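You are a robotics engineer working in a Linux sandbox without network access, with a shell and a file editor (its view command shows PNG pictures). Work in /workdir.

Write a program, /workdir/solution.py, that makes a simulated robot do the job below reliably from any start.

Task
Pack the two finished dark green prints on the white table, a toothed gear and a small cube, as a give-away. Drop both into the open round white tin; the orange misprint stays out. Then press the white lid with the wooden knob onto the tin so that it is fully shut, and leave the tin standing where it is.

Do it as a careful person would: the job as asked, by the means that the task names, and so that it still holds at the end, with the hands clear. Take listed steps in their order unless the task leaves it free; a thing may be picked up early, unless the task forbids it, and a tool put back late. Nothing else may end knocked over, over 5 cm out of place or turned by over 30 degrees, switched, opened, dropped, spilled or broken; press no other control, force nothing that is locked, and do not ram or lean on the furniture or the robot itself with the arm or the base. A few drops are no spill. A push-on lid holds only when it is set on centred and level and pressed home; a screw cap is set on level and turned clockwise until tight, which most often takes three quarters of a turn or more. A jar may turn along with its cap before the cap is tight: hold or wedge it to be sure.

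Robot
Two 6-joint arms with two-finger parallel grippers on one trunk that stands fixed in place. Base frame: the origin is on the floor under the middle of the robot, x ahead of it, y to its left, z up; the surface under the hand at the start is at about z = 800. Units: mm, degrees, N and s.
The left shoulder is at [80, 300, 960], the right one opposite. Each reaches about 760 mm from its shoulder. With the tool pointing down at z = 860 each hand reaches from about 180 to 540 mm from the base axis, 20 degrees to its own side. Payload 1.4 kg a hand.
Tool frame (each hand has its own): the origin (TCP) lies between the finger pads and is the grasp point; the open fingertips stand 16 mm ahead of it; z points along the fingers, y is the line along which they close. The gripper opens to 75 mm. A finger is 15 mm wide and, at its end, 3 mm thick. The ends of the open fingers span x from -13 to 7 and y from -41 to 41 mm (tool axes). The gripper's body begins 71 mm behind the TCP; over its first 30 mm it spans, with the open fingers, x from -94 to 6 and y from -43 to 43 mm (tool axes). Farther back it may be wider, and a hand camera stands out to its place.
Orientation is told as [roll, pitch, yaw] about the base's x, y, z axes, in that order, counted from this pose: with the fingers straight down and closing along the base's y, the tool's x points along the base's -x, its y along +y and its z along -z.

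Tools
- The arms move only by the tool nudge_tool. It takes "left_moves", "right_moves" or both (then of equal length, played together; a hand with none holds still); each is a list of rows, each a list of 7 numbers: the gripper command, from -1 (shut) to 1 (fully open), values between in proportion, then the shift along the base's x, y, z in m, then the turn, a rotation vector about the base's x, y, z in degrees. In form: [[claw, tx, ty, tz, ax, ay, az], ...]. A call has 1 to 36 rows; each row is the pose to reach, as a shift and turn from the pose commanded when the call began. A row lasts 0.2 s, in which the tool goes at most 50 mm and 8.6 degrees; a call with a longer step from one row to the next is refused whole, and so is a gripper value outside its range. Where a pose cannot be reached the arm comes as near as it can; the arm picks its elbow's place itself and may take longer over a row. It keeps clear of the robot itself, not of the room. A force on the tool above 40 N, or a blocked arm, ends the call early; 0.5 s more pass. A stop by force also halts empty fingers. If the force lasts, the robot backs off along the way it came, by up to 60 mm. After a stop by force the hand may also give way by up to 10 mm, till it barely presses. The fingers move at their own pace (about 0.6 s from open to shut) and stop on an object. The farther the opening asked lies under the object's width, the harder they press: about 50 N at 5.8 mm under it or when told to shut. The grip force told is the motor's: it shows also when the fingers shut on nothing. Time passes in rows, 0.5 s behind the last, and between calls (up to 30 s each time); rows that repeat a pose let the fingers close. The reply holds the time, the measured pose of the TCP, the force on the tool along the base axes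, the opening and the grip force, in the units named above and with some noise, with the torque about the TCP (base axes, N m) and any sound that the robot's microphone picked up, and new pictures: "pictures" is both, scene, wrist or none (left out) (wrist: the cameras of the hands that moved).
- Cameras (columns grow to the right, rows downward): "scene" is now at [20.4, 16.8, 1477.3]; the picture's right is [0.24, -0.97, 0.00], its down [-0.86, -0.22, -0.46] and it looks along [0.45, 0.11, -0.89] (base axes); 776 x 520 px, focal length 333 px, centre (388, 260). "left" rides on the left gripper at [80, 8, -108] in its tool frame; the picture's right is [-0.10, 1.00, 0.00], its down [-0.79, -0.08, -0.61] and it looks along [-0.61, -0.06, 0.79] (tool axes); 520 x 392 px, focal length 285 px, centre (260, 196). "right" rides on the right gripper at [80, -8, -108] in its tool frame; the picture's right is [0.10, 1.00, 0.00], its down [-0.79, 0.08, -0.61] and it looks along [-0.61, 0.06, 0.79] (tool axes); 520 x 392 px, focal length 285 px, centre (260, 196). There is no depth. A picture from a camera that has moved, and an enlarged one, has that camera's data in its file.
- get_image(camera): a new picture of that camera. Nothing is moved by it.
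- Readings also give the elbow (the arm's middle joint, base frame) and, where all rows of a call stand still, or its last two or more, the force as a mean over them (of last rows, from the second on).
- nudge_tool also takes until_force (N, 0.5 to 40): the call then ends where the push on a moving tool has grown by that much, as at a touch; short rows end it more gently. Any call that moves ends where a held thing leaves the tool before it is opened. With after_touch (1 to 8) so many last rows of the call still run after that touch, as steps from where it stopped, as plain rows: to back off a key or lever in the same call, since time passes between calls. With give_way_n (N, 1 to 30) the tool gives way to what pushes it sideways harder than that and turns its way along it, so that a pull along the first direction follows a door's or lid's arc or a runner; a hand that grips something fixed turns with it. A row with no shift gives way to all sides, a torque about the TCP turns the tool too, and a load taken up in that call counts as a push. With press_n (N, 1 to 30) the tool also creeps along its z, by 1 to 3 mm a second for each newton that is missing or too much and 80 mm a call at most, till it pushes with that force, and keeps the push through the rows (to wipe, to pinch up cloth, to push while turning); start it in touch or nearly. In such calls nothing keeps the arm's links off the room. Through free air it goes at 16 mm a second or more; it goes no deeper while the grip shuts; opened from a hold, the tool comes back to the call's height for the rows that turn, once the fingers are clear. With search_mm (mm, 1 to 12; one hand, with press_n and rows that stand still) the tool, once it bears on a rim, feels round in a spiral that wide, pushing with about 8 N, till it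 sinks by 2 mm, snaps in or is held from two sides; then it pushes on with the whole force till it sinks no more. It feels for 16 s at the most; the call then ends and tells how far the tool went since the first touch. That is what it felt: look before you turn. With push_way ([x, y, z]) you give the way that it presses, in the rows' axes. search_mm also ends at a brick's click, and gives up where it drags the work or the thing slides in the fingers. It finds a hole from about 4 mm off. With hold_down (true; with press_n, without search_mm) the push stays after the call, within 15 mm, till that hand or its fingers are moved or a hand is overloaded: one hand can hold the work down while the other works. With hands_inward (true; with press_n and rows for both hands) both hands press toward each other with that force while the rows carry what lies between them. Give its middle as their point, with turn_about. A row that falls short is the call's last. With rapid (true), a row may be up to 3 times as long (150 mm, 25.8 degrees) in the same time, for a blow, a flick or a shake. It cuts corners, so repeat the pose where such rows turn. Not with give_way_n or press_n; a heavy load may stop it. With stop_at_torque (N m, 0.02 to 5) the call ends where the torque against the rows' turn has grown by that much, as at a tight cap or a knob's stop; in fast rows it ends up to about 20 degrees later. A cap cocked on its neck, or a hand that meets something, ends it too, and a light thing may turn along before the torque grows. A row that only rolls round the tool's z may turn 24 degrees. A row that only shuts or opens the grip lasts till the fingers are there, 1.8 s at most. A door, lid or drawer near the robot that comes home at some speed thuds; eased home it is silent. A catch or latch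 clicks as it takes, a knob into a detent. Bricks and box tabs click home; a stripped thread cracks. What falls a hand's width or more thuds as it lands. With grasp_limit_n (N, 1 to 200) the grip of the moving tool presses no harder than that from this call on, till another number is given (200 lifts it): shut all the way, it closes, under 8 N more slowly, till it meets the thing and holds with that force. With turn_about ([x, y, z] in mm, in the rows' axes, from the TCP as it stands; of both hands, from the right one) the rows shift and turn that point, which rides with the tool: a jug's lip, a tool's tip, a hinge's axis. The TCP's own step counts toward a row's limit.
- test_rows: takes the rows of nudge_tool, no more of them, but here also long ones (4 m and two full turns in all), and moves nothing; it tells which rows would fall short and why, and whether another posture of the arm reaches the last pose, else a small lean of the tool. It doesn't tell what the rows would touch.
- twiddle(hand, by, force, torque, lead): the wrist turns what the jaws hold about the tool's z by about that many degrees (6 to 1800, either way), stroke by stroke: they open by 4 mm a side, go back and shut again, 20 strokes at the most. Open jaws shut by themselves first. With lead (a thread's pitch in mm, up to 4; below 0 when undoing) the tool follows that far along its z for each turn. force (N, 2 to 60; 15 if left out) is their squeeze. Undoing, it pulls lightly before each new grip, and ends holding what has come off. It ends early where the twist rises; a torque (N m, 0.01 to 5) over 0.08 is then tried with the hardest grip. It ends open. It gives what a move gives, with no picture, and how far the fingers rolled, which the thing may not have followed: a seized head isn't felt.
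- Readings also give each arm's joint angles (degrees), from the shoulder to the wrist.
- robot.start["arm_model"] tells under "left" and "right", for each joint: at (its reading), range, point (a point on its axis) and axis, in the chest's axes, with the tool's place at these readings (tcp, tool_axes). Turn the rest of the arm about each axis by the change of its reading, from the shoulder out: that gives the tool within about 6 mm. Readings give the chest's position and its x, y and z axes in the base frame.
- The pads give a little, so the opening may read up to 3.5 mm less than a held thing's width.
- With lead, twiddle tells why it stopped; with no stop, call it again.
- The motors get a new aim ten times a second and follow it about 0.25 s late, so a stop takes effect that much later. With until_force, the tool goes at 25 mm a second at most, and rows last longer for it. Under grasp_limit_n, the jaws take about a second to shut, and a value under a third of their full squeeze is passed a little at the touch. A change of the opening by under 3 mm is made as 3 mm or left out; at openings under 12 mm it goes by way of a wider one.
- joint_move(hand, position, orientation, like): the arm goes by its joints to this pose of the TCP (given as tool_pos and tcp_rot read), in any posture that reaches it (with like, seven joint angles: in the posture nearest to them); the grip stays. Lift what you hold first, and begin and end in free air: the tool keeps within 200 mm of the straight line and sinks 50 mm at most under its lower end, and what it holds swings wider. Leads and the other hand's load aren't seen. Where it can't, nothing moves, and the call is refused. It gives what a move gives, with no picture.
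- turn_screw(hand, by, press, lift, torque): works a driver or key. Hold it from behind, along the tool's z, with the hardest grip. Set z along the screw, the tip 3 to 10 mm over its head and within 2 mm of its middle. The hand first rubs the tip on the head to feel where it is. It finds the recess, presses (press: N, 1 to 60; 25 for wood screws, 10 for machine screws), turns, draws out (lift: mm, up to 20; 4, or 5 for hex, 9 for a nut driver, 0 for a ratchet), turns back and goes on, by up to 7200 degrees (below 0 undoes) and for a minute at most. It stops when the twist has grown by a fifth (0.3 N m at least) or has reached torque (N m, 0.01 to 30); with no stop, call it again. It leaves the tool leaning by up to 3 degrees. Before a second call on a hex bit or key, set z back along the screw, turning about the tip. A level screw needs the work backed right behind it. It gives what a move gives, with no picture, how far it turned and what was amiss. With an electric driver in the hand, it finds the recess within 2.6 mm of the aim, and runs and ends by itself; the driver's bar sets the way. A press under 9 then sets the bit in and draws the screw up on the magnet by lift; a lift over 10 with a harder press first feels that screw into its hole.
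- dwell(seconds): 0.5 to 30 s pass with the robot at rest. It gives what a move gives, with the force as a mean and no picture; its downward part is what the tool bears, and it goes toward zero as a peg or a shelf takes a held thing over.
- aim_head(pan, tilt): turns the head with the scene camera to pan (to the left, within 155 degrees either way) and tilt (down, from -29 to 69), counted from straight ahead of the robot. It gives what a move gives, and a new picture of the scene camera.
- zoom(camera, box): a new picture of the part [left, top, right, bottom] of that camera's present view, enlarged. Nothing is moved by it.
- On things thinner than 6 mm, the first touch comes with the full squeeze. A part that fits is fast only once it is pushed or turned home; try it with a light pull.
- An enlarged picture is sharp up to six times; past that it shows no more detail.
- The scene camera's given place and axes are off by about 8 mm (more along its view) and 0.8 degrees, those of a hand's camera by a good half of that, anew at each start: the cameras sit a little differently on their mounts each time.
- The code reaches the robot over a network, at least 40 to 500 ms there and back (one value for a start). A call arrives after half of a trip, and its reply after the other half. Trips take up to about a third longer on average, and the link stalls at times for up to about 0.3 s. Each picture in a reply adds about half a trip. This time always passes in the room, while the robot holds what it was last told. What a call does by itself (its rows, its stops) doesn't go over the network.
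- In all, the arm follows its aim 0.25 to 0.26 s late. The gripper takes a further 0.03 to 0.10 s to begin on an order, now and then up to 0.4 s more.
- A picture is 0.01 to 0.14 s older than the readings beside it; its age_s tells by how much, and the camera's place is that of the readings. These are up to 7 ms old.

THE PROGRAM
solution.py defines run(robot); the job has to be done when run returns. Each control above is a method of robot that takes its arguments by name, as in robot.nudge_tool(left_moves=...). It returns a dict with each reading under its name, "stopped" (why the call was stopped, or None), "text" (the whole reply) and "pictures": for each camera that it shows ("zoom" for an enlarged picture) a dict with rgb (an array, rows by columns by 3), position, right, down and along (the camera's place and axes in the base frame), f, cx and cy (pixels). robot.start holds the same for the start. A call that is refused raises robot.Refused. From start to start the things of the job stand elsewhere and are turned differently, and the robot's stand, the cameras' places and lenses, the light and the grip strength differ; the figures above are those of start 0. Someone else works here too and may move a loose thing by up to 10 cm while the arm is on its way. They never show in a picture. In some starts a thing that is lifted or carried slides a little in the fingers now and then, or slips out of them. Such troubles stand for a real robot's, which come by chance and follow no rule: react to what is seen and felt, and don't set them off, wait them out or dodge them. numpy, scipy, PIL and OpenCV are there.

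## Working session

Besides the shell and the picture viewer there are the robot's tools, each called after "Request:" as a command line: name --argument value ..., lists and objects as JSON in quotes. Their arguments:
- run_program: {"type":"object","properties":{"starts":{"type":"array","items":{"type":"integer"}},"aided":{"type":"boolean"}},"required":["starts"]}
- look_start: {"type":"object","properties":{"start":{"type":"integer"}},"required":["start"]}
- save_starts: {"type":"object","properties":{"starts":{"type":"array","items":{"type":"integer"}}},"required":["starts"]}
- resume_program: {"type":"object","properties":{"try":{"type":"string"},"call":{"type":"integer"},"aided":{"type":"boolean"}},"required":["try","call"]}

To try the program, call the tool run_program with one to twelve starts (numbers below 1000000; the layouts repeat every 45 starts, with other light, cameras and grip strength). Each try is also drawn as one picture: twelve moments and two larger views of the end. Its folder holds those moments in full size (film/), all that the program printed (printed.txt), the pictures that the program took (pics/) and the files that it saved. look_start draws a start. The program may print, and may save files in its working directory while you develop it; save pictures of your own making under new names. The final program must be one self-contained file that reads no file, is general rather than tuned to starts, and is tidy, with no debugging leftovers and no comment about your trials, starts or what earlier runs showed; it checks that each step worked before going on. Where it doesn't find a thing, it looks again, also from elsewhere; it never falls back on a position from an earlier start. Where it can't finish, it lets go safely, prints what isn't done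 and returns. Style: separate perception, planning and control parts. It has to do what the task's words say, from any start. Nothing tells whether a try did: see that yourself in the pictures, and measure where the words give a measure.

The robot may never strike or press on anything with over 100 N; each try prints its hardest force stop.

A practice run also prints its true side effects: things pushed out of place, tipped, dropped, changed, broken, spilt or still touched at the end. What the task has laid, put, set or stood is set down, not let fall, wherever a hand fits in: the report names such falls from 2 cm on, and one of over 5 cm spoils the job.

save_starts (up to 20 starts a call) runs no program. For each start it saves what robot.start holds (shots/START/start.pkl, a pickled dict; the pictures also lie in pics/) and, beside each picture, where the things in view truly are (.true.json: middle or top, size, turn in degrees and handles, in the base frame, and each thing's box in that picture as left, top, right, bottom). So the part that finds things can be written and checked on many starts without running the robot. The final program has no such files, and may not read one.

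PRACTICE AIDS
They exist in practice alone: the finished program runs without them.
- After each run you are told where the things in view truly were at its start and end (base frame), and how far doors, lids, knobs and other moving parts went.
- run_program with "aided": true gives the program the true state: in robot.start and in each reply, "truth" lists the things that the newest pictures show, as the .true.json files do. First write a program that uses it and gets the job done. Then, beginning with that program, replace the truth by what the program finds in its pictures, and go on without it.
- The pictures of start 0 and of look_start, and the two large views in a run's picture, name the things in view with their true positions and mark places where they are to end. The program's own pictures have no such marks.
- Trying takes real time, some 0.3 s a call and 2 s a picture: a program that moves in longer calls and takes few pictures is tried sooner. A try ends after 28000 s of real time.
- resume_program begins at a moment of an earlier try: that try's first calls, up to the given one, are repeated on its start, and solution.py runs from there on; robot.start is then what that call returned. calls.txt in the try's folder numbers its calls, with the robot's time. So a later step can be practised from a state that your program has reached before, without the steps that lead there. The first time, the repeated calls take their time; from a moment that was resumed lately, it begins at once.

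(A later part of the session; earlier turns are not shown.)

```bash
cd /workdir; cat dev/hook.py; ls runs | tail -40; cat runs/014_start1016/out.txt | cut -c1-220
```

```text
# ---- dev hook ----
import pickle as _pk, traceback as _tb, sys as _sys
np.set_printoptions(suppress=True, precision=1, linewidth=200)
_LOG=[]; _NAMES={'gear':'printed gear','cube':'test block','tin':'gift tin','lid':'lid'}; _TR={}; _ST={}
def _out(*a):
    with open('out.txt','a') as f: f.write(' '.join(map(str,a))+'\n')
def _pack(r):
    r=dict(r); r['pictures']={k:{**p,'rgb':cv2.imencode('.png',p['rgb'])[1]} for k,p in r.get('pictures',{}).items()}; return r
def _true(kind):
    t=_TR.get(_NAMES[kind])
    return None if t is None else np.array([*t['centre'][:2],t['foot_top_z'][0]])
_call=Link.call
def _logged(self,control,**a):
    _ST['link']=self
    r=_call(self,control,**a)
    for t in r.get('truth',[]):
        o=_TR.get(t['name']); hold=[a.holds for a in _ST['job'].arms.values()] if 'job' in _ST else []
        if o and np.linalg.norm(np.array(o['centre'])-t['centre'])>6 and t['name'] not in [_NAMES.get(h) for h in hold]: _out('  MOVED',t['name'],o['centre'],t['centre'],'tilt',t.get('tilt'))
        _TR[t['name']]=t
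    fr=_sys._getframe(1); names=[]
    while fr and len(names)<6: names.append(fr.f_code.co_name); fr=fr.f_back
    _LOG.append(dict(type='call',control=control,args=a,reply=_pack({**{k:v for k,v in self.readings.items() if k!='pictures'},'pictures':r.get('pictures',{})}),stack=names,truth=dict(_TR)))
    _ST['n']=_ST.get('n',0)+1
    heard=[l for l in r['text'].splitlines() if l.startswith('heard')]
    if heard or r.get('stopped'): _out('  !! call',_ST['n'],heard,r.get('stopped'))
    return r
Link.call=_logged
_move=Arm.move
def _m(self,goal,speed=FAST):
    p0=self.pose; l0=self.lag.copy(); j0=self.joints
    try: _move(self,goal,speed)
    finally:
        _LOG.append(dict(type='move',side=self.side,j0=j0,l0=l0,goal=inverse_kinematics(self.side,goal)[0],j1=self.joints))
        _out('  #%d'%_ST['n'],_sys._getframe(1).f_code.co_name,self.side,'d %.0f'%np.linalg.norm(goal.position-p0.position),'at',self.pose.position,'miss',self.pose.step_to(goal),'F',self.link.readings[self.side+'_contact_force'],'w',self.width)
Arm.move=_m
_sight=sight
def sight(view,kind,prior,spread):
    s=_sight(view,kind,prior,spread); t=_true(kind)
    _LOG.append(dict(type='sight',kind=kind,prior=(prior.position,prior.axes),spread=spread,cam=(view.pose.position,view.pose.axes),hidden=cv2.imencode('.png',view.hidden)[1],seen=s and (s.pose.position,s.pose.axes,s.support,s.visible)))
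    _out('#%d sight'%_ST['n'],kind,'NONE' if s is None else 'sup %.2f vis %.2f pos %s step %s tilt %s'%(s.support,s.visible,s.pose.position,prior.step_to(s.pose),turn_vector(turn_onto(UP,s.pose.axis))[:2]),'' if t is None or s is None else 'err %s'%(s.pose.position-t))
    return s
def _wrap(cls,name,after):
    f=getattr(cls,name)
    def g(self,*a,**k):
        r=f(self,*a,**k); after(self,r,*a); return r
    setattr(cls,name,g)
_wrap(Job,'__init__',lambda s,r,*a:_ST.update(job=s))
_wrap(Job,'survey',lambda s,r,*a:_out('#%d survey'%_ST['n'],{k:(p.position[:2],None if _true(k) is None else p.position[:2]-_true(k)[:2]) for k,p in s.layout.things.items()},len(s.layout.clutter)))
_wrap(Arm,'calibrate',lambda s,r:_out('#%d mount'%_ST['n'],s.side,Pose().step_to(s.mount),round(s.mount_support,2)))
_wrap(Arm,'shut_on',lambda s,r,k,t:_out('#%d shut'%_ST['n'],k,s.width,'true',_true(k)))
_wrap(Arm,'bear',lambda s,r,p,f:_out('  #%d bear'%_ST['n'],f,r,'miss',s.pose.step_to(p),'F',s.link.readings[s.side+'_contact_force'],'lid',_true('lid'),_TR.get('lid',{}).get('tilt'),'tin',_true('tin')))
def _rel():
    if _true('lid') is None or _true('tin') is None: return ''
    return 'true %s tilt %s'%(np.array(_TR['lid']['centre'])-_TR['gift tin']['centre']-UP*52,_TR['lid']['tilt'])
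_f=lambda p:'%s t%s'%(np.array2string(p.position,precision=2),turn_vector(turn_onto(UP,p.axis))[:2])
_wrap(LidGauge,'from_side',lambda s,r,e:_out('   side ',_f(r[0])))
_wrap(LidGauge,'read',lambda s,r:(_LOG.append(dict(type='gauge',pose=(r.position,r.axes),truth=dict(_TR))),_out('#%d GAUGE'%_ST['n'],_f(r),_rel())))
_wrap(Arm,'come_down',lambda s,r,g:_out('  #%d come_down'%_ST['n'],'miss',s.pose.step_to(g),'elbow %.0f'%s.joints[2]))
_wrap(LidGauge,'sits_home',lambda s,r:_out('HOME',r,_rel()))
_sink=Arm.sink
def _sk(s,d):
    p=s.pose; r=_sink(s,d); _out('  #%d sink %.1f'%(_ST['n'],d),'moved',p.step_to(s.pose),_rel(),'tin',_true('tin')); return r
Arm.sink=_sk
def _logfit(name,view,prior,spread,s):
    _LOG.append(dict(type='sight',kind=name,prior=(prior.position,prior.axes),spread=spread,cam=(view.pose.position,view.pose.axes),hidden=cv2.imencode('.png',view.hidden)[1],seen=(s.pose.position,s.pose.axes,s.support,s.visible),f=view.f))
    _out('     fit',name,'%.2f %.2f'%(s.support,s.visible),prior.step_to(s.pose))
_fit=fit
def fit(view,kind,prior,spread,start=None,reach=5.0,shape=None):
    s=_fit(view,kind,prior,spread,start,reach,shape); fn=_sys._getframe(1).f_code.co_name
    if fn in('from_side','read'): _logfit(kind+('_side' if fn=='from_side' else '_above'),view,prior,spread,s)
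    return s
_flb=fit_lid_body
def fit_lid_body(view,prior,spread):
    s=_flb(view,prior,spread); _logfit('lid_side',view,prior,spread,s); return s
_tri=triangulate
def triangulate(side,sl,above,al):
    _LOG.append(dict(type='tri',args=(side.copy(),sl,above,al))); _out('   above',np.array2string(above,precision=2)); return _tri(side,sl,above,al)
_pt=plan_taking
def plan_taking(kind,layout):
    g=_pt(kind,layout); _out('PLAN',kind,g and (g.side,round(g.heading),g.lean),'true',_true(kind)); return g
_print=print
def print(*a): _print(*a); _out('PRINT',*a)
_run=run
def run(robot):
    _LOG.append(dict(type='start',reply=_pack(robot.start)))
    for t in robot.start.get('truth',[]): _TR[t['name']]=t
    try: _run(robot)
    except Exception: _out(_tb.format_exc()); _print(_tb.format_exc()[-300:])
    finally: _pk.dump(_LOG,open('log.pkl','wb'))
011_start0
011_start2
011_start32
011_start6
012_start0
012_start13
012_start14
012_start16
012_start2
012_start24
012_start3
012_start30
012_start33
012_start43
012_start5
012_start8
013_start101
013_start102
013_start104
013_start105
013_start107
013_start108
013_start109
013_start110
013_start111
013_start112
013_start113
013_start115
014_start1016
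014_start1017
014_start1018
014_start1019
014_start1021
014_start1024
014_start1025
014_start1026
014_start1027
014_start1028
014_start1029
014_start1030
  #1 rise left d 35 at [397.5 300.4 918.2] miss [-0.2  0.   2.4  0.  -0.2 -0. ] F [0.5, 0.5, -1.8] w 74.9
  #2 park left d 146 at [321.  419.7 952.1] miss [-1.   0.3 -2.1 -0.1 -0.   0.1] F [2.9, 0.7, 0.6] w 74.9
  #3 rise right d 35 at [ 393.  -302.4  917.6] miss [ 0.4  0.8  2.2  0.  -0.2  0.1] F [0.7, -0.3, -2.1] w 74.9
  #4 park right d 142 at [ 320.  -420.4  951. ] miss [ 0.   0.4 -1.  -0.   0.2  0.1] F [4.2, -0.5, 1.5] w 74.9
#8 survey {'cube': (array([480.5,  32.3]), None), 'tin': (array([466.4, -62.9]), None), 'gear': (array([454.5, 108.7]), None), 'lid': (array([ 577.6, -208.6]), None)} 27
PLAN gear ('right', 46, 30) true None
  #9 take right d 535 at [445.8  97.9 902.8] miss [-1.6  0.1 -0.9  0.1 -0.1  0.4] F [-3.3, -5.6, -0.4] w 74.9
#10 mount right [-0.3 -3.   2.2 -0.2  0.1 -0.1] 0.67
#11 sight gear sup 0.68 vis 1.00 pos [451.7 104.1 796.9] step [-2.8 -4.5 -3.1 -0.2  2.8 -7. ] tilt [-0.   2.8] 
  #12 take right d 4 at [442.   96.4 901.6] miss [ 1.9 -2.2  0.3  0.1  0.5 -0.5] F [-2.6, -1.0, -0.6] w 52.1
  #13 settle right d 69 at [448.2  96.6 833.2] miss [-0.   2.7  0.2  0.  -0.4  0.1] F [-0.5, 0.3, 2.1] w 52.1
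#14 sight gear sup 0.75 vis 1.00 pos [457.1 102.9 797.2] step [ 5.4 -1.2  0.3 -0.2  0.6  3.1] tilt [-0.4  3.4] 
  #15 settle right d 6 at [453.1  97.8 830.9] miss [ 0.8  0.5  2.8  0.   0.1 -0.2] F [0.0, 1.0, -0.1] w 52.1
#16 sight gear sup 0.75 vis 1.00 pos [458.3 103.1 798. ] step [ 1.2  0.2  0.8  0.  -0.1  0.5] tilt [-0.4  3.3] 
  #17 settle right d 13 at [458.9 103.  820.9] miss [-2.9 -3.4 -2.9 -0.6  0.6 -0. ] F [-4.1, -2.2, 0.7] w 52.1
  #18 settle right d 5 at [454.7  98.1 815.8] miss [ 1.3  1.5  2.2  0.4 -0.4  0.1] F [-2.1, -2.4, 0.1] w 52.1
  #19 settle right d 3 at [455.8  99.8 816.8] miss [ 0.2 -0.2  1.2  0.  -0.  -0. ] F [-3.3, -1.6, -0.8] w 52.1
#20 shut gear 30.0 true None
  #21 take right d 86 at [452.1  94.2 899.1] miss [-1.  -0.4  2.8  0.2 -0.2 -0. ] F [-7.0, -5.6, -2.4] w 30.0
  #22 drop right d 164 at [473.4 -68.1 904.2] miss [-2.8 -0.1  0.2 -0.3  0.4 -0.2] F [2.3, 1.7, -0.5] w 30.0
#23 sight tin sup 0.74 vis 0.70 pos [468.9 -66.  793.6] step [-1.3  2.5 -4.4 -0.   2.7 -4.3] tilt [0.1 2.7] 
  #24 drop right d 3 at [470.4 -65.5 908.2] miss [ 0.5 -0.3 -3.8 -0.   0.4  0.1] F [-3.9, -1.6, -0.4] w 30.0
#25 sight tin sup 0.72 vis 0.71 pos [467.3 -66.5 794.7] step [-1.6 -0.6  1.1  0.1  0.6  3.5] tilt [-0.   3.3] 
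  #26 settle right d 5 at [472.3 -65.9 902.8] miss [ 2.  -0.4  1.6 -0.1 -0.2 -0.3] F [-4.6, -1.3, -0.7] w 30.0
  #27 settle right d 75 at [472.1 -67.3 824.7] miss [ 2.2  1.   2.9  0.3 -0.7 -0. ] F [-1.0, -0.1, 0.8] w 30.0
  #29 drop right d 80 at [474.1 -67.2 905.1] miss [ 0.2  0.9 -0.7  0.  -0.   0.1] F [2.5, 1.0, -1.4] w 39.1
  #30 rise right d 35 at [474.9 -67.8 938. ] miss [-0.8  0.6  2.1 -0.   0.1 -0.3] F [-2.9, -1.5, -1.7] w 39.1
  #31 park right d 385 at [ 320.6 -417.9  953.2] miss [-0.6 -2.1 -3.2  0.3  0.1 -0.4] F [2.5, -0.2, 0.0] w 39.1
#33 survey {'cube': (array([480.5,  32.3]), None), 'tin': (array([466.2, -64.3]), None), 'lid': (array([ 577.7, -208.5]), None)} 27
PLAN cube ('left', -32, 35) true None
  #34 take left d 405 at [462.7  44.1 903.9] miss [ 0.5 -0.8 -0.8  0.   0.  -0.4] F [-2.3, 3.2, 0.3] w 74.9
#35 mount left [-0.3  3.6  0.6 -0.1  0.3  0. ] 0.62
#36 sight cube sup 0.91 vis 1.00 pos [489.1  32.5 792.9] step [ 8.6  0.2 -7.1  0.1  0.3 -0.1] tilt [0.1 0.3] 
  #37 take left d 8 at [471.3  42.8 902.6] miss [-0.2  1.3  0.5  0.2  0.3 -0. ] F [-4.7, 2.0, -0.8] w 46.0
  #38 settle left d 65 at [480.4  39.1 837.4] miss [ 0.4 -1.2  0.6 -0.1  0.4  0.2] F [-0.4, -0.1, 1.8] w 46.0
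#39 sight cube sup 0.93 vis 1.00 pos [488.8  34.5 795.7] step [-0.3  2.   2.9  0.8  1.   0.2] tilt [0.8 1.3] 
  #40 settle left d 21 at [483.7  37.7 815.2] miss [ 0.8 -0.4  1.8 -0.1 -0.   0.2] F [-3.8, 1.9, 0.6] w 46.0
#41 shut cube 21.3 true None
  #42 take left d 89 at [474.9  46.  898.9] miss [-2.2 -1.2  4.3 -0.3 -0.3 -0.1] F [-0.9, 0.2, -1.9] w 21.3
  #43 drop left d 105 at [471.1 -57.6 906.5] miss [-0.2 -1.3 -2.1  0.1  0.3 -0.1] F [-5.3, 4.2, -1.3] w 21.3
#44 sight tin sup 0.77 vis 0.67 pos [473.6 -63.2 797. ] step [-0.9 -1.2  1.3  0.7  0.4  7.5] tilt [0.7 0.4] 
  #45 drop left d 4 at [471.7 -60.8 903.9] miss [-0.9 -0.3  0.5 -0.2 -0.  -0.2] F [-5.0, 5.3, -1.2] w 21.3
#46 sight tin sup 0.76 vis 0.67 pos [473.  -62.8 797.8] step [-0.6  0.4  0.7 -0.1  0.1  2.5] tilt [0.6 0.5] 
  #47 settle left d 1 at [471.4 -60.9 902.6] miss [-0.4 -0.3  1.9 -0.1 -0.1  0.1] F [3.3, -2.1, 0.7] w 21.3
  #48 settle left d 64 at [475.3 -66.1 839.7] miss [ 1.1  0.2 -0.5 -0.2 -0.2  0.1] F [-1.1, 1.9, 1.3] w 21.3
  #50 drop left d 67 at [472.7 -61.  901.2] miss [-1.7 -0.2  3.3  0.   0.1 -0. ] F [1.6, -0.6, -0.6] w 30.0
  #51 rise left d 35 at [469.8 -57.5 936.7] miss [-0.  -0.9 -0.5 -0.2 -0.2  0. ] F [0.9, -1.2, -2.1] w 30.0
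  #52 park left d 501 at [321.1 418.7 951.9] miss [-1.1  1.3 -1.9 -0.3  0.4  0.6] F [2.6, 0.5, 0.4] w 30.0
#53 survey {'tin': (array([466.2, -64.3]), None), 'lid': (array([ 577.6, -208.7]), None)} 27
PLAN lid ('right', 10, 25) true None
  #54 take right d 325 at [ 568.  -211.1  929.8] miss [ 0.6  0.8 -0.8 -0.  -0.   0. ] F [-6.7, -1.8, -1.8] w 46.4
#54 mount right [-0.3 -3.   2.2 -0.2  0.1 -0.1] 0.67
#55 sight lid sup 0.55 vis 0.73 pos [ 582.6 -208.6  793.2] step [ 5.   0.1 -6.8  0.7  3.7  3.4] tilt [0.6 3.7] 
  #56 take right d 12 at [ 579.5 -208.5  929.9] miss [ 0.5 -1.7 -1.  -0.2 -0.  -0.2] F [-4.8, -0.7, -0.7] w 46.4
  #57 settle right d 67 at [ 582.2 -210.2  860.9] miss [-1.1  0.3  1.9 -0.   0.2  0.2] F [-4.8, -0.1, -1.0] w 46.4
#58 sight lid sup 0.69 vis 0.98 pos [ 586.5 -211.1  794.8] step [ 3.9 -2.5  1.7  0.7  0.4  1.2] tilt [1.2 4.2] 
  #59 settle right d 6 at [ 586.1 -211.8  864.5] miss [-0.6 -1.1 -0.1  0.2  0.1 -0.2] F [-6.3, -0.4, -0.4] w 46.4
#60 sight lid sup 0.73 vis 1.00 pos [ 586.6 -210.7  795.5] step [ 0.1  0.4  0.7 -0.2  0.3 -2.8] tilt [1.2 4.4] 
  #61 settle right d 22 at [ 586.  -212.5  843.9] miss [ 0.1  0.1 -1.3 -0.1 -0.2  0.1] F [0.6, -0.1, 1.5] w 46.4
#62 shut lid 19.8 true None
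  #63 take right d 88 at [ 585.5 -213.1  920.8] miss [-0.4  0.5  8.1  0.2 -0.9 -0.2] F [6.9, 0.3, 1.4] w 19.8
  #64 cover right d 187 at [460.9 -75.3 933.9] miss [ 8.2  5.5 14.8  1.4 -2.4  0. ] F [-2.4, -1.3, -4.4] w 19.8
  #65 cover left d 297 at [364.4 127.9 985.4] miss [-0.6 -1.3 -3.4  0.1  0.4 -0. ] F [1.4, 0.0, 1.2] w 30.0
#66 sight tin sup 0.85 vis 0.80 pos [440.8 -19.5 791.3] step [-34.4  46.7  -4.2   0.6   0.9  -0.1] tilt [0.6 0.9] 
     fit lid_above 0.67 0.81 [ 2.3  0.2  2.2 -1.1 -0.9 -0.3]
     fit lid_side 0.89 1.00 [ 38.1 -47.3   1.5   0.9  -4.    0.1]
     fit tin_side 0.83 0.79 [ 0.4 -0.9 -0.5  0.   0.1 -0. ]
   side  [ 31.38 -51.57  40.53] t[-1.  -3.5]
     fit tin_above 0.71 0.56 [ 4.7  6.2  2.2  0.4 -0.7 -0. ]
   above [ 28.14 -56.99  37.97]
#68 GAUGE [ 32.66 -53.98  39.78] t[-1.  -3.5] 
  #69 centre_lid right d 65 at [435.7 -19.9 919.1] miss [-1.4 -0.1 -3.6 -0.1  0.7 -0.2] F [-5.3, -3.5, -1.3] w 19.8
  #70 come_down miss [ 0.1 -3.5 -4.3 -0.7  0.1 -0.4] elbow 60
  #71 come_down miss [ 0.9 -1.1  0.5  0.2  0.2  0.1] elbow 60
     fit lid_above 0.64 0.81 [-0.3 -0.   0.1  2.3 -0.   0. ]
     fit lid_side 0.79 1.00 [-6.2  8.8  0.9 -2.5 -0.1  0.2]
     fit tin_side 0.82 0.37 [-2.9  4.9  2.7 -0.1  0.   0.2]
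   side  [-2.35  5.05  8.29] t[-0.3 -0.3]
     fit tin_above 0.58 0.32 [ 1.5  0.8 -0.5  0.  -0.5  0.2]
   above [-3.22  4.32  8.7 ]
#73 GAUGE [-2.31  4.97  8.26] t[-0.3 -0.3] 
  #74 come_down miss [-1.  -1.1  0.3 -0.1  0.2 -0.1] elbow 61
  #75 come_down miss [ 0.6  1.1 -1.2 -0.  -0.1  0.1] elbow 61
     fit lid_above 0.58 0.81 [ 1.2  0.7 -0.2 -0.4 -1.9  0. ]
     fit lid_side 0.80 1.00 [-0.9 -0.7  0.6  0.4  1.9  0.3]
     fit tin_side 0.84 0.41 [ 0.   0.1  0.8 -0.2 -0.2 -0. ]
   side  [-0.1  -1.34  7.09] t[0.2 0.2]
     fit tin_above 0.49 0.30 [-2.2 -2.1  1.9  0.3  0.  -0. ]
#77 GAUGE [-0.1  -1.34  7.09] t[0.2 0.2] 
  #78 come_down miss [-0.7 -0.1  0.2  0.  -0.3 -0. ] elbow 61
  #79 come_down miss [1.  0.3 1.5 0.1 0.2 0.1] elbow 62
     fit lid_above 0.56 0.81 [-0.6 -0.5 -0.3 -2.3  2.9 -0.1]
     fit lid_side 0.79 1.00 [ 0.2  0.9  0.2  2.3 -2.8 -0. ]
     fit tin_side 0.83 0.36 [-0.   0.1  0.1 -0.1 -0.1  0. ]
   side  [-0.99 -0.18  4.18] t[-0.  0.]
     fit tin_above 0.58 0.18 [ 1.5  1.2  0.1 -0.2 -0.   0.1]
   above [-2.41 -1.64  3.92]
#81 GAUGE [-0.82 -0.52  4.02] t[-0.  0.] 
  #82 come_down miss [-0.  -0.5 -2.3  0.   0.2  0. ] elbow 61
     fit lid_above 0.61 0.81 [-0.   0.1  0.5  2.9 -2.   0.2]
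     fit lid_side 0.79 1.00 [ 0.4 -0.1 -0.1 -2.8  1.9  0.2]
     fit tin_side 0.84 0.42 [ 0.  -0.1  0.2 -0.2  0.1  0. ]
   side  [0.04 0.18 8.53] t[ 0.2 -0.3]
     fit tin_above 0.63 0.28 [ 0.3 -0.8  0.9 -0.5 -0.5  0.1]
   above [0.31 0.38 7.64]
#84 GAUGE [0.04 0.19 8.53] t[ 0.2 -0.3] 
  #85 sink 15.5 moved [  0.7   0.5 -15.5  -0.    0.   -0.2]  tin None
  #86 sink 7.0 moved [-0.4 -0.4 -6.5  0.   0.   0. ]  tin None
  #87 bear 2 True miss [ 0.7 -1.   0.3  0.   0.1 -0.1] F [1.4, -0.1, 2.6] lid None None tin None
  #88 bear 3 True miss [ 0.7 -0.9  0.4  0.1  0.2 -0.1] F [1.5, 0.3, 3.5] lid None None tin None
  !! call 89 ['heard: snap'] None
  #89 bear 4 True miss [ 1.3 -0.2  1.3  0.2 -0.  -0.1] F [2.4, 2.6, 4.9] lid None None tin None
  #90 bear 0.7 True miss [-0.2 -0.6 -0.1  0.   0.   0. ] F [-2.2, -2.2, -0.4] lid None None tin None
  #92 rise right d 35 at [434.2 -22.8 924. ] miss [-1.  -0.7 -1.8 -0.   0.1 -0.1] F [0.3, -1.1, -2.0] w 30.8
     fit lid_side 0.62 1.00 [ 0.6 -1.2 -0.5  1.4  0.5  0.3]
     fit tin_side 0.73 0.14 [-0.3 -0.2  0.2  0.   0.1  0. ]
   side  [  0.85  -0.97 -14.65] t[1.3 0.4]
HOME True 
  #94 park left d 297 at [321.9 419.3 949.2] miss [-1.9  0.7  0.8  0.  -0.3 -0. ] F [-1.3, -1.3, -0.9] w 30.0
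  #95 rise right d 35 at [435.1 -22.5 962.2] miss [-0.9 -0.3 -2.7 -0.2  0.7  0. ] F [-0.2, -0.7, -1.7] w 30.8
  #96 park right d 414 at [ 318.8 -417.9  954.5] miss [ 1.2 -2.1 -4.5  0.   0.3 -0.2] F [3.0, -0.4, 1.0] w 30.8
PRINT Both prints are packed and the tin is shut.
```

```bash
cd /workdir; sed -n 55,70p runs/014_start1016/calls.txt | cut -c1-200; ls runs/014_start1016 runs/014_start1016/film; echo; grep -h -B1 " cover " runs/01[234]*/out.txt | grep -E " (take|cover) " | awk '{print $2,$3,$5,$0}' | cut -c1-150 | sed 's/#.*at/at/' | head -120
```

```text
55 96.0 s zoom
56 97.5 s nudge_tool
57 100.3 s nudge_tool
58 100.4 s zoom
59 101.8 s nudge_tool
60 101.9 s zoom
61 103.7 s nudge_tool
62 105.5 s nudge_tool
63 108.8 s nudge_tool
64 111.6 s nudge_tool
65 117.0 s nudge_tool
66 117.0 s zoom
67 117.4 s zoom
68 117.6 s zoom
69 120.7 s nudge_tool
70 123.9 s nudge_tool
runs/014_start1016:
calls.txt
film
film.png
log.pkl
out.txt
pics
printed.txt
solution.py

runs/014_start1016/film:
00_0s.png
01_10s.png
02_29s.png
03_41s.png
04_54s.png
05_71s.png
06_83s.png
07_102s.png
08_117s.png
09_131s.png
10_154s.png
11_172s.png

take right 84   at [ 432.6 -163.1  927.6] miss [ 0.2  0.2  1.4  0.1 -0.1 -0.1] F [1.8, 1.3, -2.1] w 19.5
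cover right 154   at [469.9 -16.3 950. ] miss [-0.8  1.1  1.1  0.2 -0.2 -0.2] F [-5.2, -4.8, -3.1] w 19.5
cover left 252   at [345.8 171.5 987.6] miss [ 0.4 -0.7 -2.   0.1  0.2 -0.1] F [1.5, 1.1, 0.4] w 30.1
take right 82   at [ 574.  -211.4  923. ] miss [ 1.9 -0.1  5.8 -0.  -0.6 -0. ] F [1.0, -0.2, -2.4] w 19.8
cover right 294   at [438.8  46.3 956.7] miss [-2.6  0.3 -3.1 -0.   0.3 -0.1] F [4.0, 3.6, -0.5] w 19.8
cover left 198   at [299.4 224.3 990.6] miss [ 0.9  0.1 -1.2 -0.3  0.  -0.3] F [0.9, 1.4, 0.7] w 30.1
cover right 479   at [435.7  44.4 950.7] miss [-0.7  2.  -0.2  0.2 -0.1  0.4] F [-3.8, -4.4, -2.8] w 19.8
cover left 200   at [300.5 224.4 988.1] miss [-1.3 -0.2 -1.6 -0.   0.5 -0.2] F [1.1, 1.5, 0.8] w 30.1
take right 87   at [ 466.2 -168.3  925.8] miss [ 0.2 -0.5  2.5  0.  -0.4  0. ] F [0.4, -1.0, -2.0] w 19.2
cover right 176   at [609.1 -70.3 949.5] miss [ 0.5  1.2 -0.6 -0.1 -0.2 -0.2] F [-6.7, -2.4, -2.4] w 19.2
cover left 354   at [534.1 139.9 986.3] miss [-2.4 -1.6 -2.5 -0.1 -0.  -0.1] F [-5.6, 0.7, -2.7] w 30.0
take right 96   at [ 473.5 -171.8  925.4] miss [ 0.5  0.2  3.4  0.1 -0.1 -0.1] F [-0.9, -0.5, -1.2] w 19.5
cover right 129   at [526.4 -56.3 938.9] miss [ 1.1  0.8 -0.1  0.  -0.4  0.2] F [-5.4, -3.1, -2.2] w 19.5
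cover left 301   at [429.2 145.7 974. ] miss [ 0.2 -1.8  1.1 -0.2 -0.4 -0.2] F [-3.5, 0.5, -0.9] w 30.0
take right 82   at [ 474.9 -164.7  926. ] miss [ 2.4  1.1  2.9  0.2 -0.4 -0.2] F [0.1, -0.8, -3.1] w 19.6
cover right 207   at [469.5  41.3 953. ] miss [-1.1 -0.4 -0.5 -0.2  0.1  0. ] F [4.0, 4.0, 2.5] w 19.6
cover left 205   at [331.2 216.4 987.3] miss [ 0.1 -0.8 -1.8 -0.2  0.  -0.6] F [1.6, 1.4, 2.0] w 30.2
take right 90   at [ 426.9 -215.4  927.7] miss [ 0.2  1.   1.2  0.1 -0.4 -0.1] F [-0.6, 0.6, -2.8] w 19.4
cover right 344   at [376.2 124.  944.7] miss [-0.5  0.8 -0.3  0.1  0.2 -0.3] F [-5.5, -8.3, -2.7] w 19.4
cover left 136   at [295.3 285.9 962. ] miss [-1.1 -0.4  1.3 -0.3 -0.4 -0.2] F [-1.5, -1.2, -1.0] w 30.1
take right 78   at [ 464.2 -211.5  924.8] miss [ 1.7 -0.1  3.3 -0.  -0.4  0. ] F [0.3, -0.7, -4.2] w 19.8
cover right 167   at [ 599.8 -119.8  959.2] miss [ 1.  -1.2 -1.5  0.1  0.4 -0.2] F [-6.6, -2.4, -2.6] w 19.8
cover left 395   at [541.5  96.2 991. ] miss [-1.3 -2.   0.8 -0.2 -0.3 -0.4] F [-5.5, 0.8, -0.9] w 75.0
take right 78   at [ 419.  -161.9  926.9] miss [ 1.   0.7  1.6  0.2 -0.4  0.1] F [-0.2, 0.0, -2.9] w 19.4
cover right 308   at [409.2 142.6 957.9] miss [-2.3  1.4 -0.3 -0.2  0.1  0.3] F [-4.8, -6.1, -2.9] w 19.4
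cover left 98   at [286.5 337.6 990.8] miss [ 0.5 -0.2  1.7 -0.  -0.7 -0.2] F [-1.5, -1.5, -1.4] w 30.0
take left 78   at [ 421.5 -148.1  918.6] miss [ 1.1 -1.4  9.7 -0.9 -0.6  0. ] F [0.2, 0.2, -2.4] w 19.5
cover left 308   at [435.8 156.1 963.2] miss [ 1.5  0.7 -6.  -0.3  0.5  0.3] F [3.4, -2.0, 0.7] w 19.5
cover right 368   at [377.8 -60.7 989.4] miss [-1.   2.8  3.4  0.6 -0.6  0.2] F [-2.7, -1.3, -1.0] w 74.9
take left 88   at [ 475.4 -138.5  917.1] miss [ 0.9 -0.4 11.2 -0.9 -0.8  0. ] F [1.2, 0.2, -2.1] w 19.7
cover left 355   at [602.3 189.6 952.4] miss [ 1.1  1.1 -3.7  0.1  0.2  0.2] F [5.9, -1.3, 0.2] w 19.7
cover right 459   at [550.  -23.4 983.4] miss [-1.9  0.7 -0.1  0.2  0.   0.4] F [-7.6, -2.2, -2.4] w 75.1
take right 83   at [ 437.7 -161.6  926.6] miss [ 0.2  0.3  2.3  0.1 -0.2 -0.1] F [1.9, 0.6, -1.7] w 19.5
cover right 169   at [426.6   3.8 951.4] miss [ 0.5  0.9  0.4  0.2 -0.2 -0.2] F [-4.3, -3.8, -1.9] w 19.5
cover left 234   at [303.8 190.2 988.3] miss [-1.2 -0.9 -1.3  0.2  0.4 -0. ] F [1.4, 0.6, 1.9] w 30.1
cover right 20   at [432.3   6.2 924.7] miss [ 0.   0.7  4.4  0.3 -0.3  0.2] F [-2.6, -3.0, -2.5] w 19.5
take right 78   at [ 429.6 -161.1  926.6] miss [ 0.4 -0.3  2.2 -0.1 -0.3  0.1] F [0.2, -1.0, -3.0] w 19.5
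cover right 173   at [535.  -29.5 958.3] miss [ 0.6  1.4 -0.8  0.1  0.4  0. ] F [-6.1, -4.6, -3.2] w 19.5
cover left 278   at [434.1 170.3 989.8] miss [-0.1 -0.4  2.4 -0.1 -0.5 -0. ] F [-3.8, 1.0, -0.8] w 29.9
take right 84   at [ 433.3 -164.   927.1] miss [ 0.3  1.2  1.9  0.3 -0.4  0.1] F [-0.1, 0.3, -3.3] w 19.4
cover right 223   at [382.3  52.  950.8] miss [ 0.  -0.1 -0.6  0.1 -0.3 -0. ] F [-3.6, -4.9, -1.7] w 19.4
cover left 177   at [275.6 251.7 985.7] miss [-0.5 -0.7 -0.4 -0.1 -0.2 -0.5] F [0.9, 0.0, 2.0] w 30.1
take right 82   at [ 531.4 -162.   922.4] miss [ 1.   0.9  6.6  0.  -0.8 -0.1] F [0.2, 0.1, -2.5] w 19.3
cover right 226   at [428.1  36.6 952.1] miss [ 0.4  0.  -0.5 -0.  -0.2  0.1] F [-4.1, -5.4, -2.9] w 19.3
cover left 213   at [291.6 211.8 989.4] miss [-0.5 -0.3 -2.4  0.1  0.5 -0.2] F [0.9, 0.1, 1.7] w 30.0
take right 89   at [ 460.2 -172.4  924.9] miss [ 1.3  1.1  3.   0.1 -0.6  0. ] F [0.3, 1.5, -3.2] w 19.2
cover right 178   at [605.8 -72.5 948.7] miss [-0.4  1.4 -1.4  0.   0.1  0.3] F [0.7, -0.9, 0.3] w 19.2
cover left 354   at [530.8 139.4 984.8] miss [-0.5 -1.5 -1.1  0.1 -0.2 -0.4] F [-4.6, 0.9, -0.5] w 30.0
take left 72   at [ 418.1 -156.6  923.5] miss [ 1.4 -2.5  4.8 -0.8 -0.6  0. ] F [0.4, -0.1, -2.4] w 19.6
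cover left 242   at [464.   77.  964.4] miss [-0.1  0.3 -1.7 -0.1 -0.1  0.3] F [3.9, -3.3, 1.0] w 19.6
cover right 305   at [ 366.3 -122.4 1000.9] miss [-0.8  0.4 -1.5 -0.1  0.1  0.1] F [2.0, -0.1, 0.5] w 75.1
take right 84   at [ 427.1 -167.6  926.4] miss [ 0.6  0.7  2.5  0.  -0.5 -0.1] F [0.1, -0.8, -4.3] w 19.4
cover right 252   at [393.2  80.4 949.6] miss [-1.1  0.8 -0.2 -0.3 -0.1  0.2] F [-4.2, -4.8, -1.7] w 19.4
cover left 146   at [288.4 283.2 982.4] miss [-0.1 -1.3  2.3 -0.3 -0.5 -0.4] F [0.0, -1.8, -2.6] w 29.9
take right 85   at [ 436.6 -165.6  925.8] miss [ 0.1  0.3  3.   0.1 -0.5  0. ] F [-0.3, 0.6, -2.4] w 19.4
cover right 150   at [382.9 -27.5 947.7] miss [ 0.6  0.   1.   0.2 -0.1 -0.1] F [-5.8, -5.3, -3.1] w 19.4
cover left 258   at [275.2 167.9 985.2] miss [-0.1 -0.6 -1.3  0.2  0.1  0. ] F [2.3, 0.4, 2.1] w 30.0
take right 80   at [ 437.  -157.4  926.3] miss [-0.5 -0.   2.7  0.1 -0.2  0.1] F [-0.4, 0.3, -1.5] w 19.5
cover right 157   at [403.6  -6.3 954.3] miss [-0.5 -0.5  0.2  0.1 -0.2  0.2] F [-2.9, -4.6, -2.0] w 19.5
cover left 235   at [296.4 189.5 992. ] miss [-1.4 -0.6 -1.8 -0.2  0.5 -0.1] F [1.1, 0.8, 1.2] w 29.9
take right 79   at [ 536.9 -159.2  926.1] miss [-0.5  0.   2.9  0.2 -0.5 -0.2] F [0.1, -1.1, -2.7] w 19.5
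cover right 155   at [474.1 -21.9 953.9] miss [-1.   0.8  1.2 -0.   0.2  0.2] F [-4.4, -2.6, -1.7] w 19.5
cover left 258   at [349.1 164.1 990. ] miss [-0.6  0.4 -0.1  0.2  0.2 -0.2] F [2.1, 0.8, 2.0] w 30.0
take right 81   at [ 484.7 -155.6  924.4] miss [ 0.7  1.1  4.5  0.2 -0.7  0.1] F [-1.6, -0.7, -3.2] w 19.5
cover right 271   at [361.5  83.1 954.8] miss [ 1.1  0.9 -0.1 -0.  -0.1 -0.2] F [-3.1, -4.5, -1.8] w 19.5
cover left 145   at [272.4 287.3 989.8] miss [-1.6  0.3  0.5  0.2 -0.4  0. ] F [-0.9, -1.3, -1.1] w 30.0
take right 83   at [ 485.4 -161.3  925.4] miss [ 1.   0.1  3.5  0.  -0.2 -0.1] F [-0.1, 0.3, -3.4] w 19.5
cover right 140   at [ 352.8 -134.5  952.4] miss [-2.   1.2 -1.1  0.   0.2 -0.3] F [3.6, 1.1, 1.1] w 19.5
cover left 347   at [278.5  78.2 986.5] miss [-0.3 -1.5 -1.4 -0.3  0.2 -0.2] F [1.5, 0.2, 1.7] w 39.1
take left 82   at [ 431.3 -145.5  921.8] miss [-0.4 -0.5  7.  -0.6 -0.6 -0.2] F [3.3, -4.7, 1.9] w 19.5
cover left 205   at [524.9  34.2 947.8] miss [ 1.  -0.7  4.4 -0.3 -0.7 -0.1] F [10.0, -6.6, 1.6] w 19.5
cover right 279   at [ 427.2 -164.9  984.9] miss [-1.5  0.2  2.4  0.3 -0.2  0.2] F [-3.0, -1.4, -1.5] w 74.9
cover left 20   at [536.1  27.2 920. ] miss [ 0.5 -1.   6.2 -0.2 -0.6  0.2] F [-5.6, 3.5, -2.1] w 19.5
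take right 87   at [ 483.5 -164.8  925.3] miss [ 0.9  0.6  3.7  0.1 -0.6  0.1] F [-0.2, -0.3, -2.9] w 19.3
cover right 194   at [447.3  25.  947.8] miss [ 1.1 -0.7 -0.7 -0.2 -0.5  0.1] F [-4.9, -4.8, -3.1] w 19.3
cover left 221   at [310.1 200.1 984.3] miss [ 0.4 -1.  -2.3 -0.3  0.2 -0.2] F [2.3, 0.7, 1.6] w 30.2
take right 88   at [ 585.5 -213.1  920.8] miss [-0.4  0.5  8.1  0.2 -0.9 -0.2] F [6.9, 0.3, 1.4] w 19.8
cover right 187   at [460.9 -75.3 933.9] miss [ 8.2  5.5 14.8  1.4 -2.4  0. ] F [-2.4, -1.3, -4.4] w 19.8
cover left 297   at [364.4 127.9 985.4] miss [-0.6 -1.3 -3.4  0.1  0.4 -0. ] F [1.4, 0.0, 1.2] w 30.0
take right 81   at [ 425.6 -260.9  926.9] miss [ 0.7  0.1  1.9 -0.2 -0.4 -0.1] F [0.4, -0.2, -4.0] w 19.8
cover right 355   at [428.3  91.2 954.1] miss [-1.7  1.4 -0.1  0.2  0.1 -0.1] F [-5.3, -5.6, -2.6] w 19.8
cover left 196   at [307.7 224.2 972.1] miss [ 1.3  0.1 -0.8 -0.2  0.   0. ] F [1.0, 0.7, 2.2] w 30.0
take left 83   at [ 429.9 -141.   921.8] miss [ 0.1  0.1  6.7 -0.2 -0.2 -0.1] F [-1.4, 1.3, -2.9] w 19.8
cover left 228   at [510.3  70.2 951.6] miss [ 1.2 -0.2  0.7 -0.3 -0.4 -0.2] F [4.4, -2.6, -0.6] w 19.8
cover right 305   at [ 433.3 -141.3  983.2] miss [ 0.   1.9  3.   0.4 -0.7  0.4] F [-4.2, -0.3, -1.3] w 74.9
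take right 75   at [ 581.1 -204.7  923.1] miss [ 0.1 -1.   5.8  0.1 -0.6 -0.1] F [0.2, -0.6, -2.5] w 19.5
cover right 155   at [ 440.8 -147.1  960.2] miss [ 1.3  0.5 -1.9  0.1 -0.1 -0.1] F [4.5, 1.4, 0.2] w 19.5
cover left 361   at [372.3  66.1 991.7] miss [ 0.4 -0.8  1.2 -0.1 -0.6  0. ] F [-0.1, 0.6, 1.0] w 75.0
take right 75   at [ 482.7 -205.5  924.9] miss [ 0.9 -0.2  4.   0.2 -0.7 -0.1] F [0.1, -0.3, -3.6] w 19.4
cover right 145   at [ 364.7 -130.1  961.2] miss [ 0.1  2.1 -1.9 -0.4  0.5 -0.1] F [3.1, 1.4, 0.4] w 19.4
cover left 349   at [274.   78.4 995.5] miss [-0.2 -2.1 -1.5 -0.1  0.1 -0.5] F [2.9, -0.4, 2.5] w 30.0
cover right 20   at [ 360.8 -128.8  937.7] miss [-0.3 -0.4  0.6  0.2  0.1  0.2] F [0.1, -0.3, -3.4] w 19.4
take right 83   at [ 436.3 -211.2  926.5] miss [ 0.1  0.9  2.4  0.1 -0.5  0.1] F [-0.3, 0.7, -1.8] w 19.4
cover right 128   at [ 312.9 -195.   953.3] miss [-0.4  0.8 -1.6 -0.1  0.4  0.2] F [4.5, -0.2, 1.2] w 19.4
cover left 405   at [258.7  23.  986.4] miss [-0.4 -0.7  0.3 -0.1  0.2 -0.3] F [3.0, -2.0, 2.2] w 75.1
take right 81   at [ 536.5 -156.2  924.5] miss [ 0.1  0.3  4.5  0.1 -0.8 -0.1] F [-0.4, -1.3, -1.8] w 19.7
cover right 161   at [422.8 -47.4 956.3] miss [ 1.   1.9  0.   0.   0.1 -0. ] F [1.6, 0.7, -0.8] w 19.7
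cover left 285   at [298.6 138.3 992.6] miss [ 1.1 -0.1 -1.5  0.2  0.2 -0.1] F [0.0, -0.2, 0.8] w 30.1
take right 79   at [ 426.2 -261.9  926.8] miss [ 0.2  0.4  2.   0.2 -0.6  0.2] F [0.3, 0.8, -3.2] w 19.8
cover right 322   at [457.1  56.  957.3] miss [-1.2  1.1 -1.3 -0.5 -0.   0.3] F [-4.8, -4.7, -2.8] w 19.8
cover left 188   at [320.7 235.3 993.4] miss [-0.4 -0.6 -2.4 -0.2  0.2 -0.3] F [2.7, 1.7, 1.7] w 30.0
take right 81   at [ 481.  -163.6  925.1] miss [ 1.1  1.2  3.8  0.2 -0.5  0.1] F [1.1, 1.2, -2.7] w 19.4
cover right 201   at [448.6  33.6 954.3] miss [-0.7 -0.8 -1.  -0.4  0.3  0.1] F [-5.7, -4.8, -2.3] w 19.4
cover left 215   at [309.6 209.3 990.1] miss [ 1.  -1.3 -1.4 -0.1  0.1 -0.3] F [2.2, 1.0, 0.9] w 30.1
take right 80   at [ 425.3 -162.9  925.2] miss [ 1.1  0.7  3.6 -0.  -0.4 -0. ] F [0.9, -0.3, -2.8] w 19.4
cover right 178   at [483.1   2.8 956.5] miss [ 0.1  0.3 -2.2  0.1  0.1 -0.1] F [-4.1, -3.2, -1.7] w 19.4
cover left 235   at [364.9 192.8 991.5] miss [-0.3 -1.2 -1.9 -0.1  0.2 -0.3] F [2.3, 1.7, 2.0] w 29.9
take right 73   at [ 485.3 -206.4  925.4] miss [ 0.7 -0.2  3.6 -0.1 -0.7  0.1] F [0.7, 0.7, -2.2] w 19.7
cover right 177   at [415.4 -48.5 960.5] miss [-0.7 -0.1  1.3 -0.2  0.1 -0.2] F [-3.5, -1.9, -2.7] w 19.7
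cover left 288   at [289.4 136.  996.9] miss [ 0.  -0.5 -1.4  0.2  0.3 -0.3] F [2.3, 0.6, 2.0] w 30.0
take right 84   at [ 420.8 -165.7  927.4] miss [ 0.  -0.3  1.2  0.  -0.2 -0.2] F [-0.1, 0.4, -2.7] w 19.4
cover right 242   at [458.7  71.6 950.3] miss [-0.7  0.8  0.2 -0.1  0.1 -0. ] F [-4.2, -5.1, -3.0] w 19.4
cover left 185   at [311.1 237.2 987.1] miss [ 0.   1.2 -1.   0.   0.1  0.5] F [1.4, 0.5, 0.4] w 30.0
```

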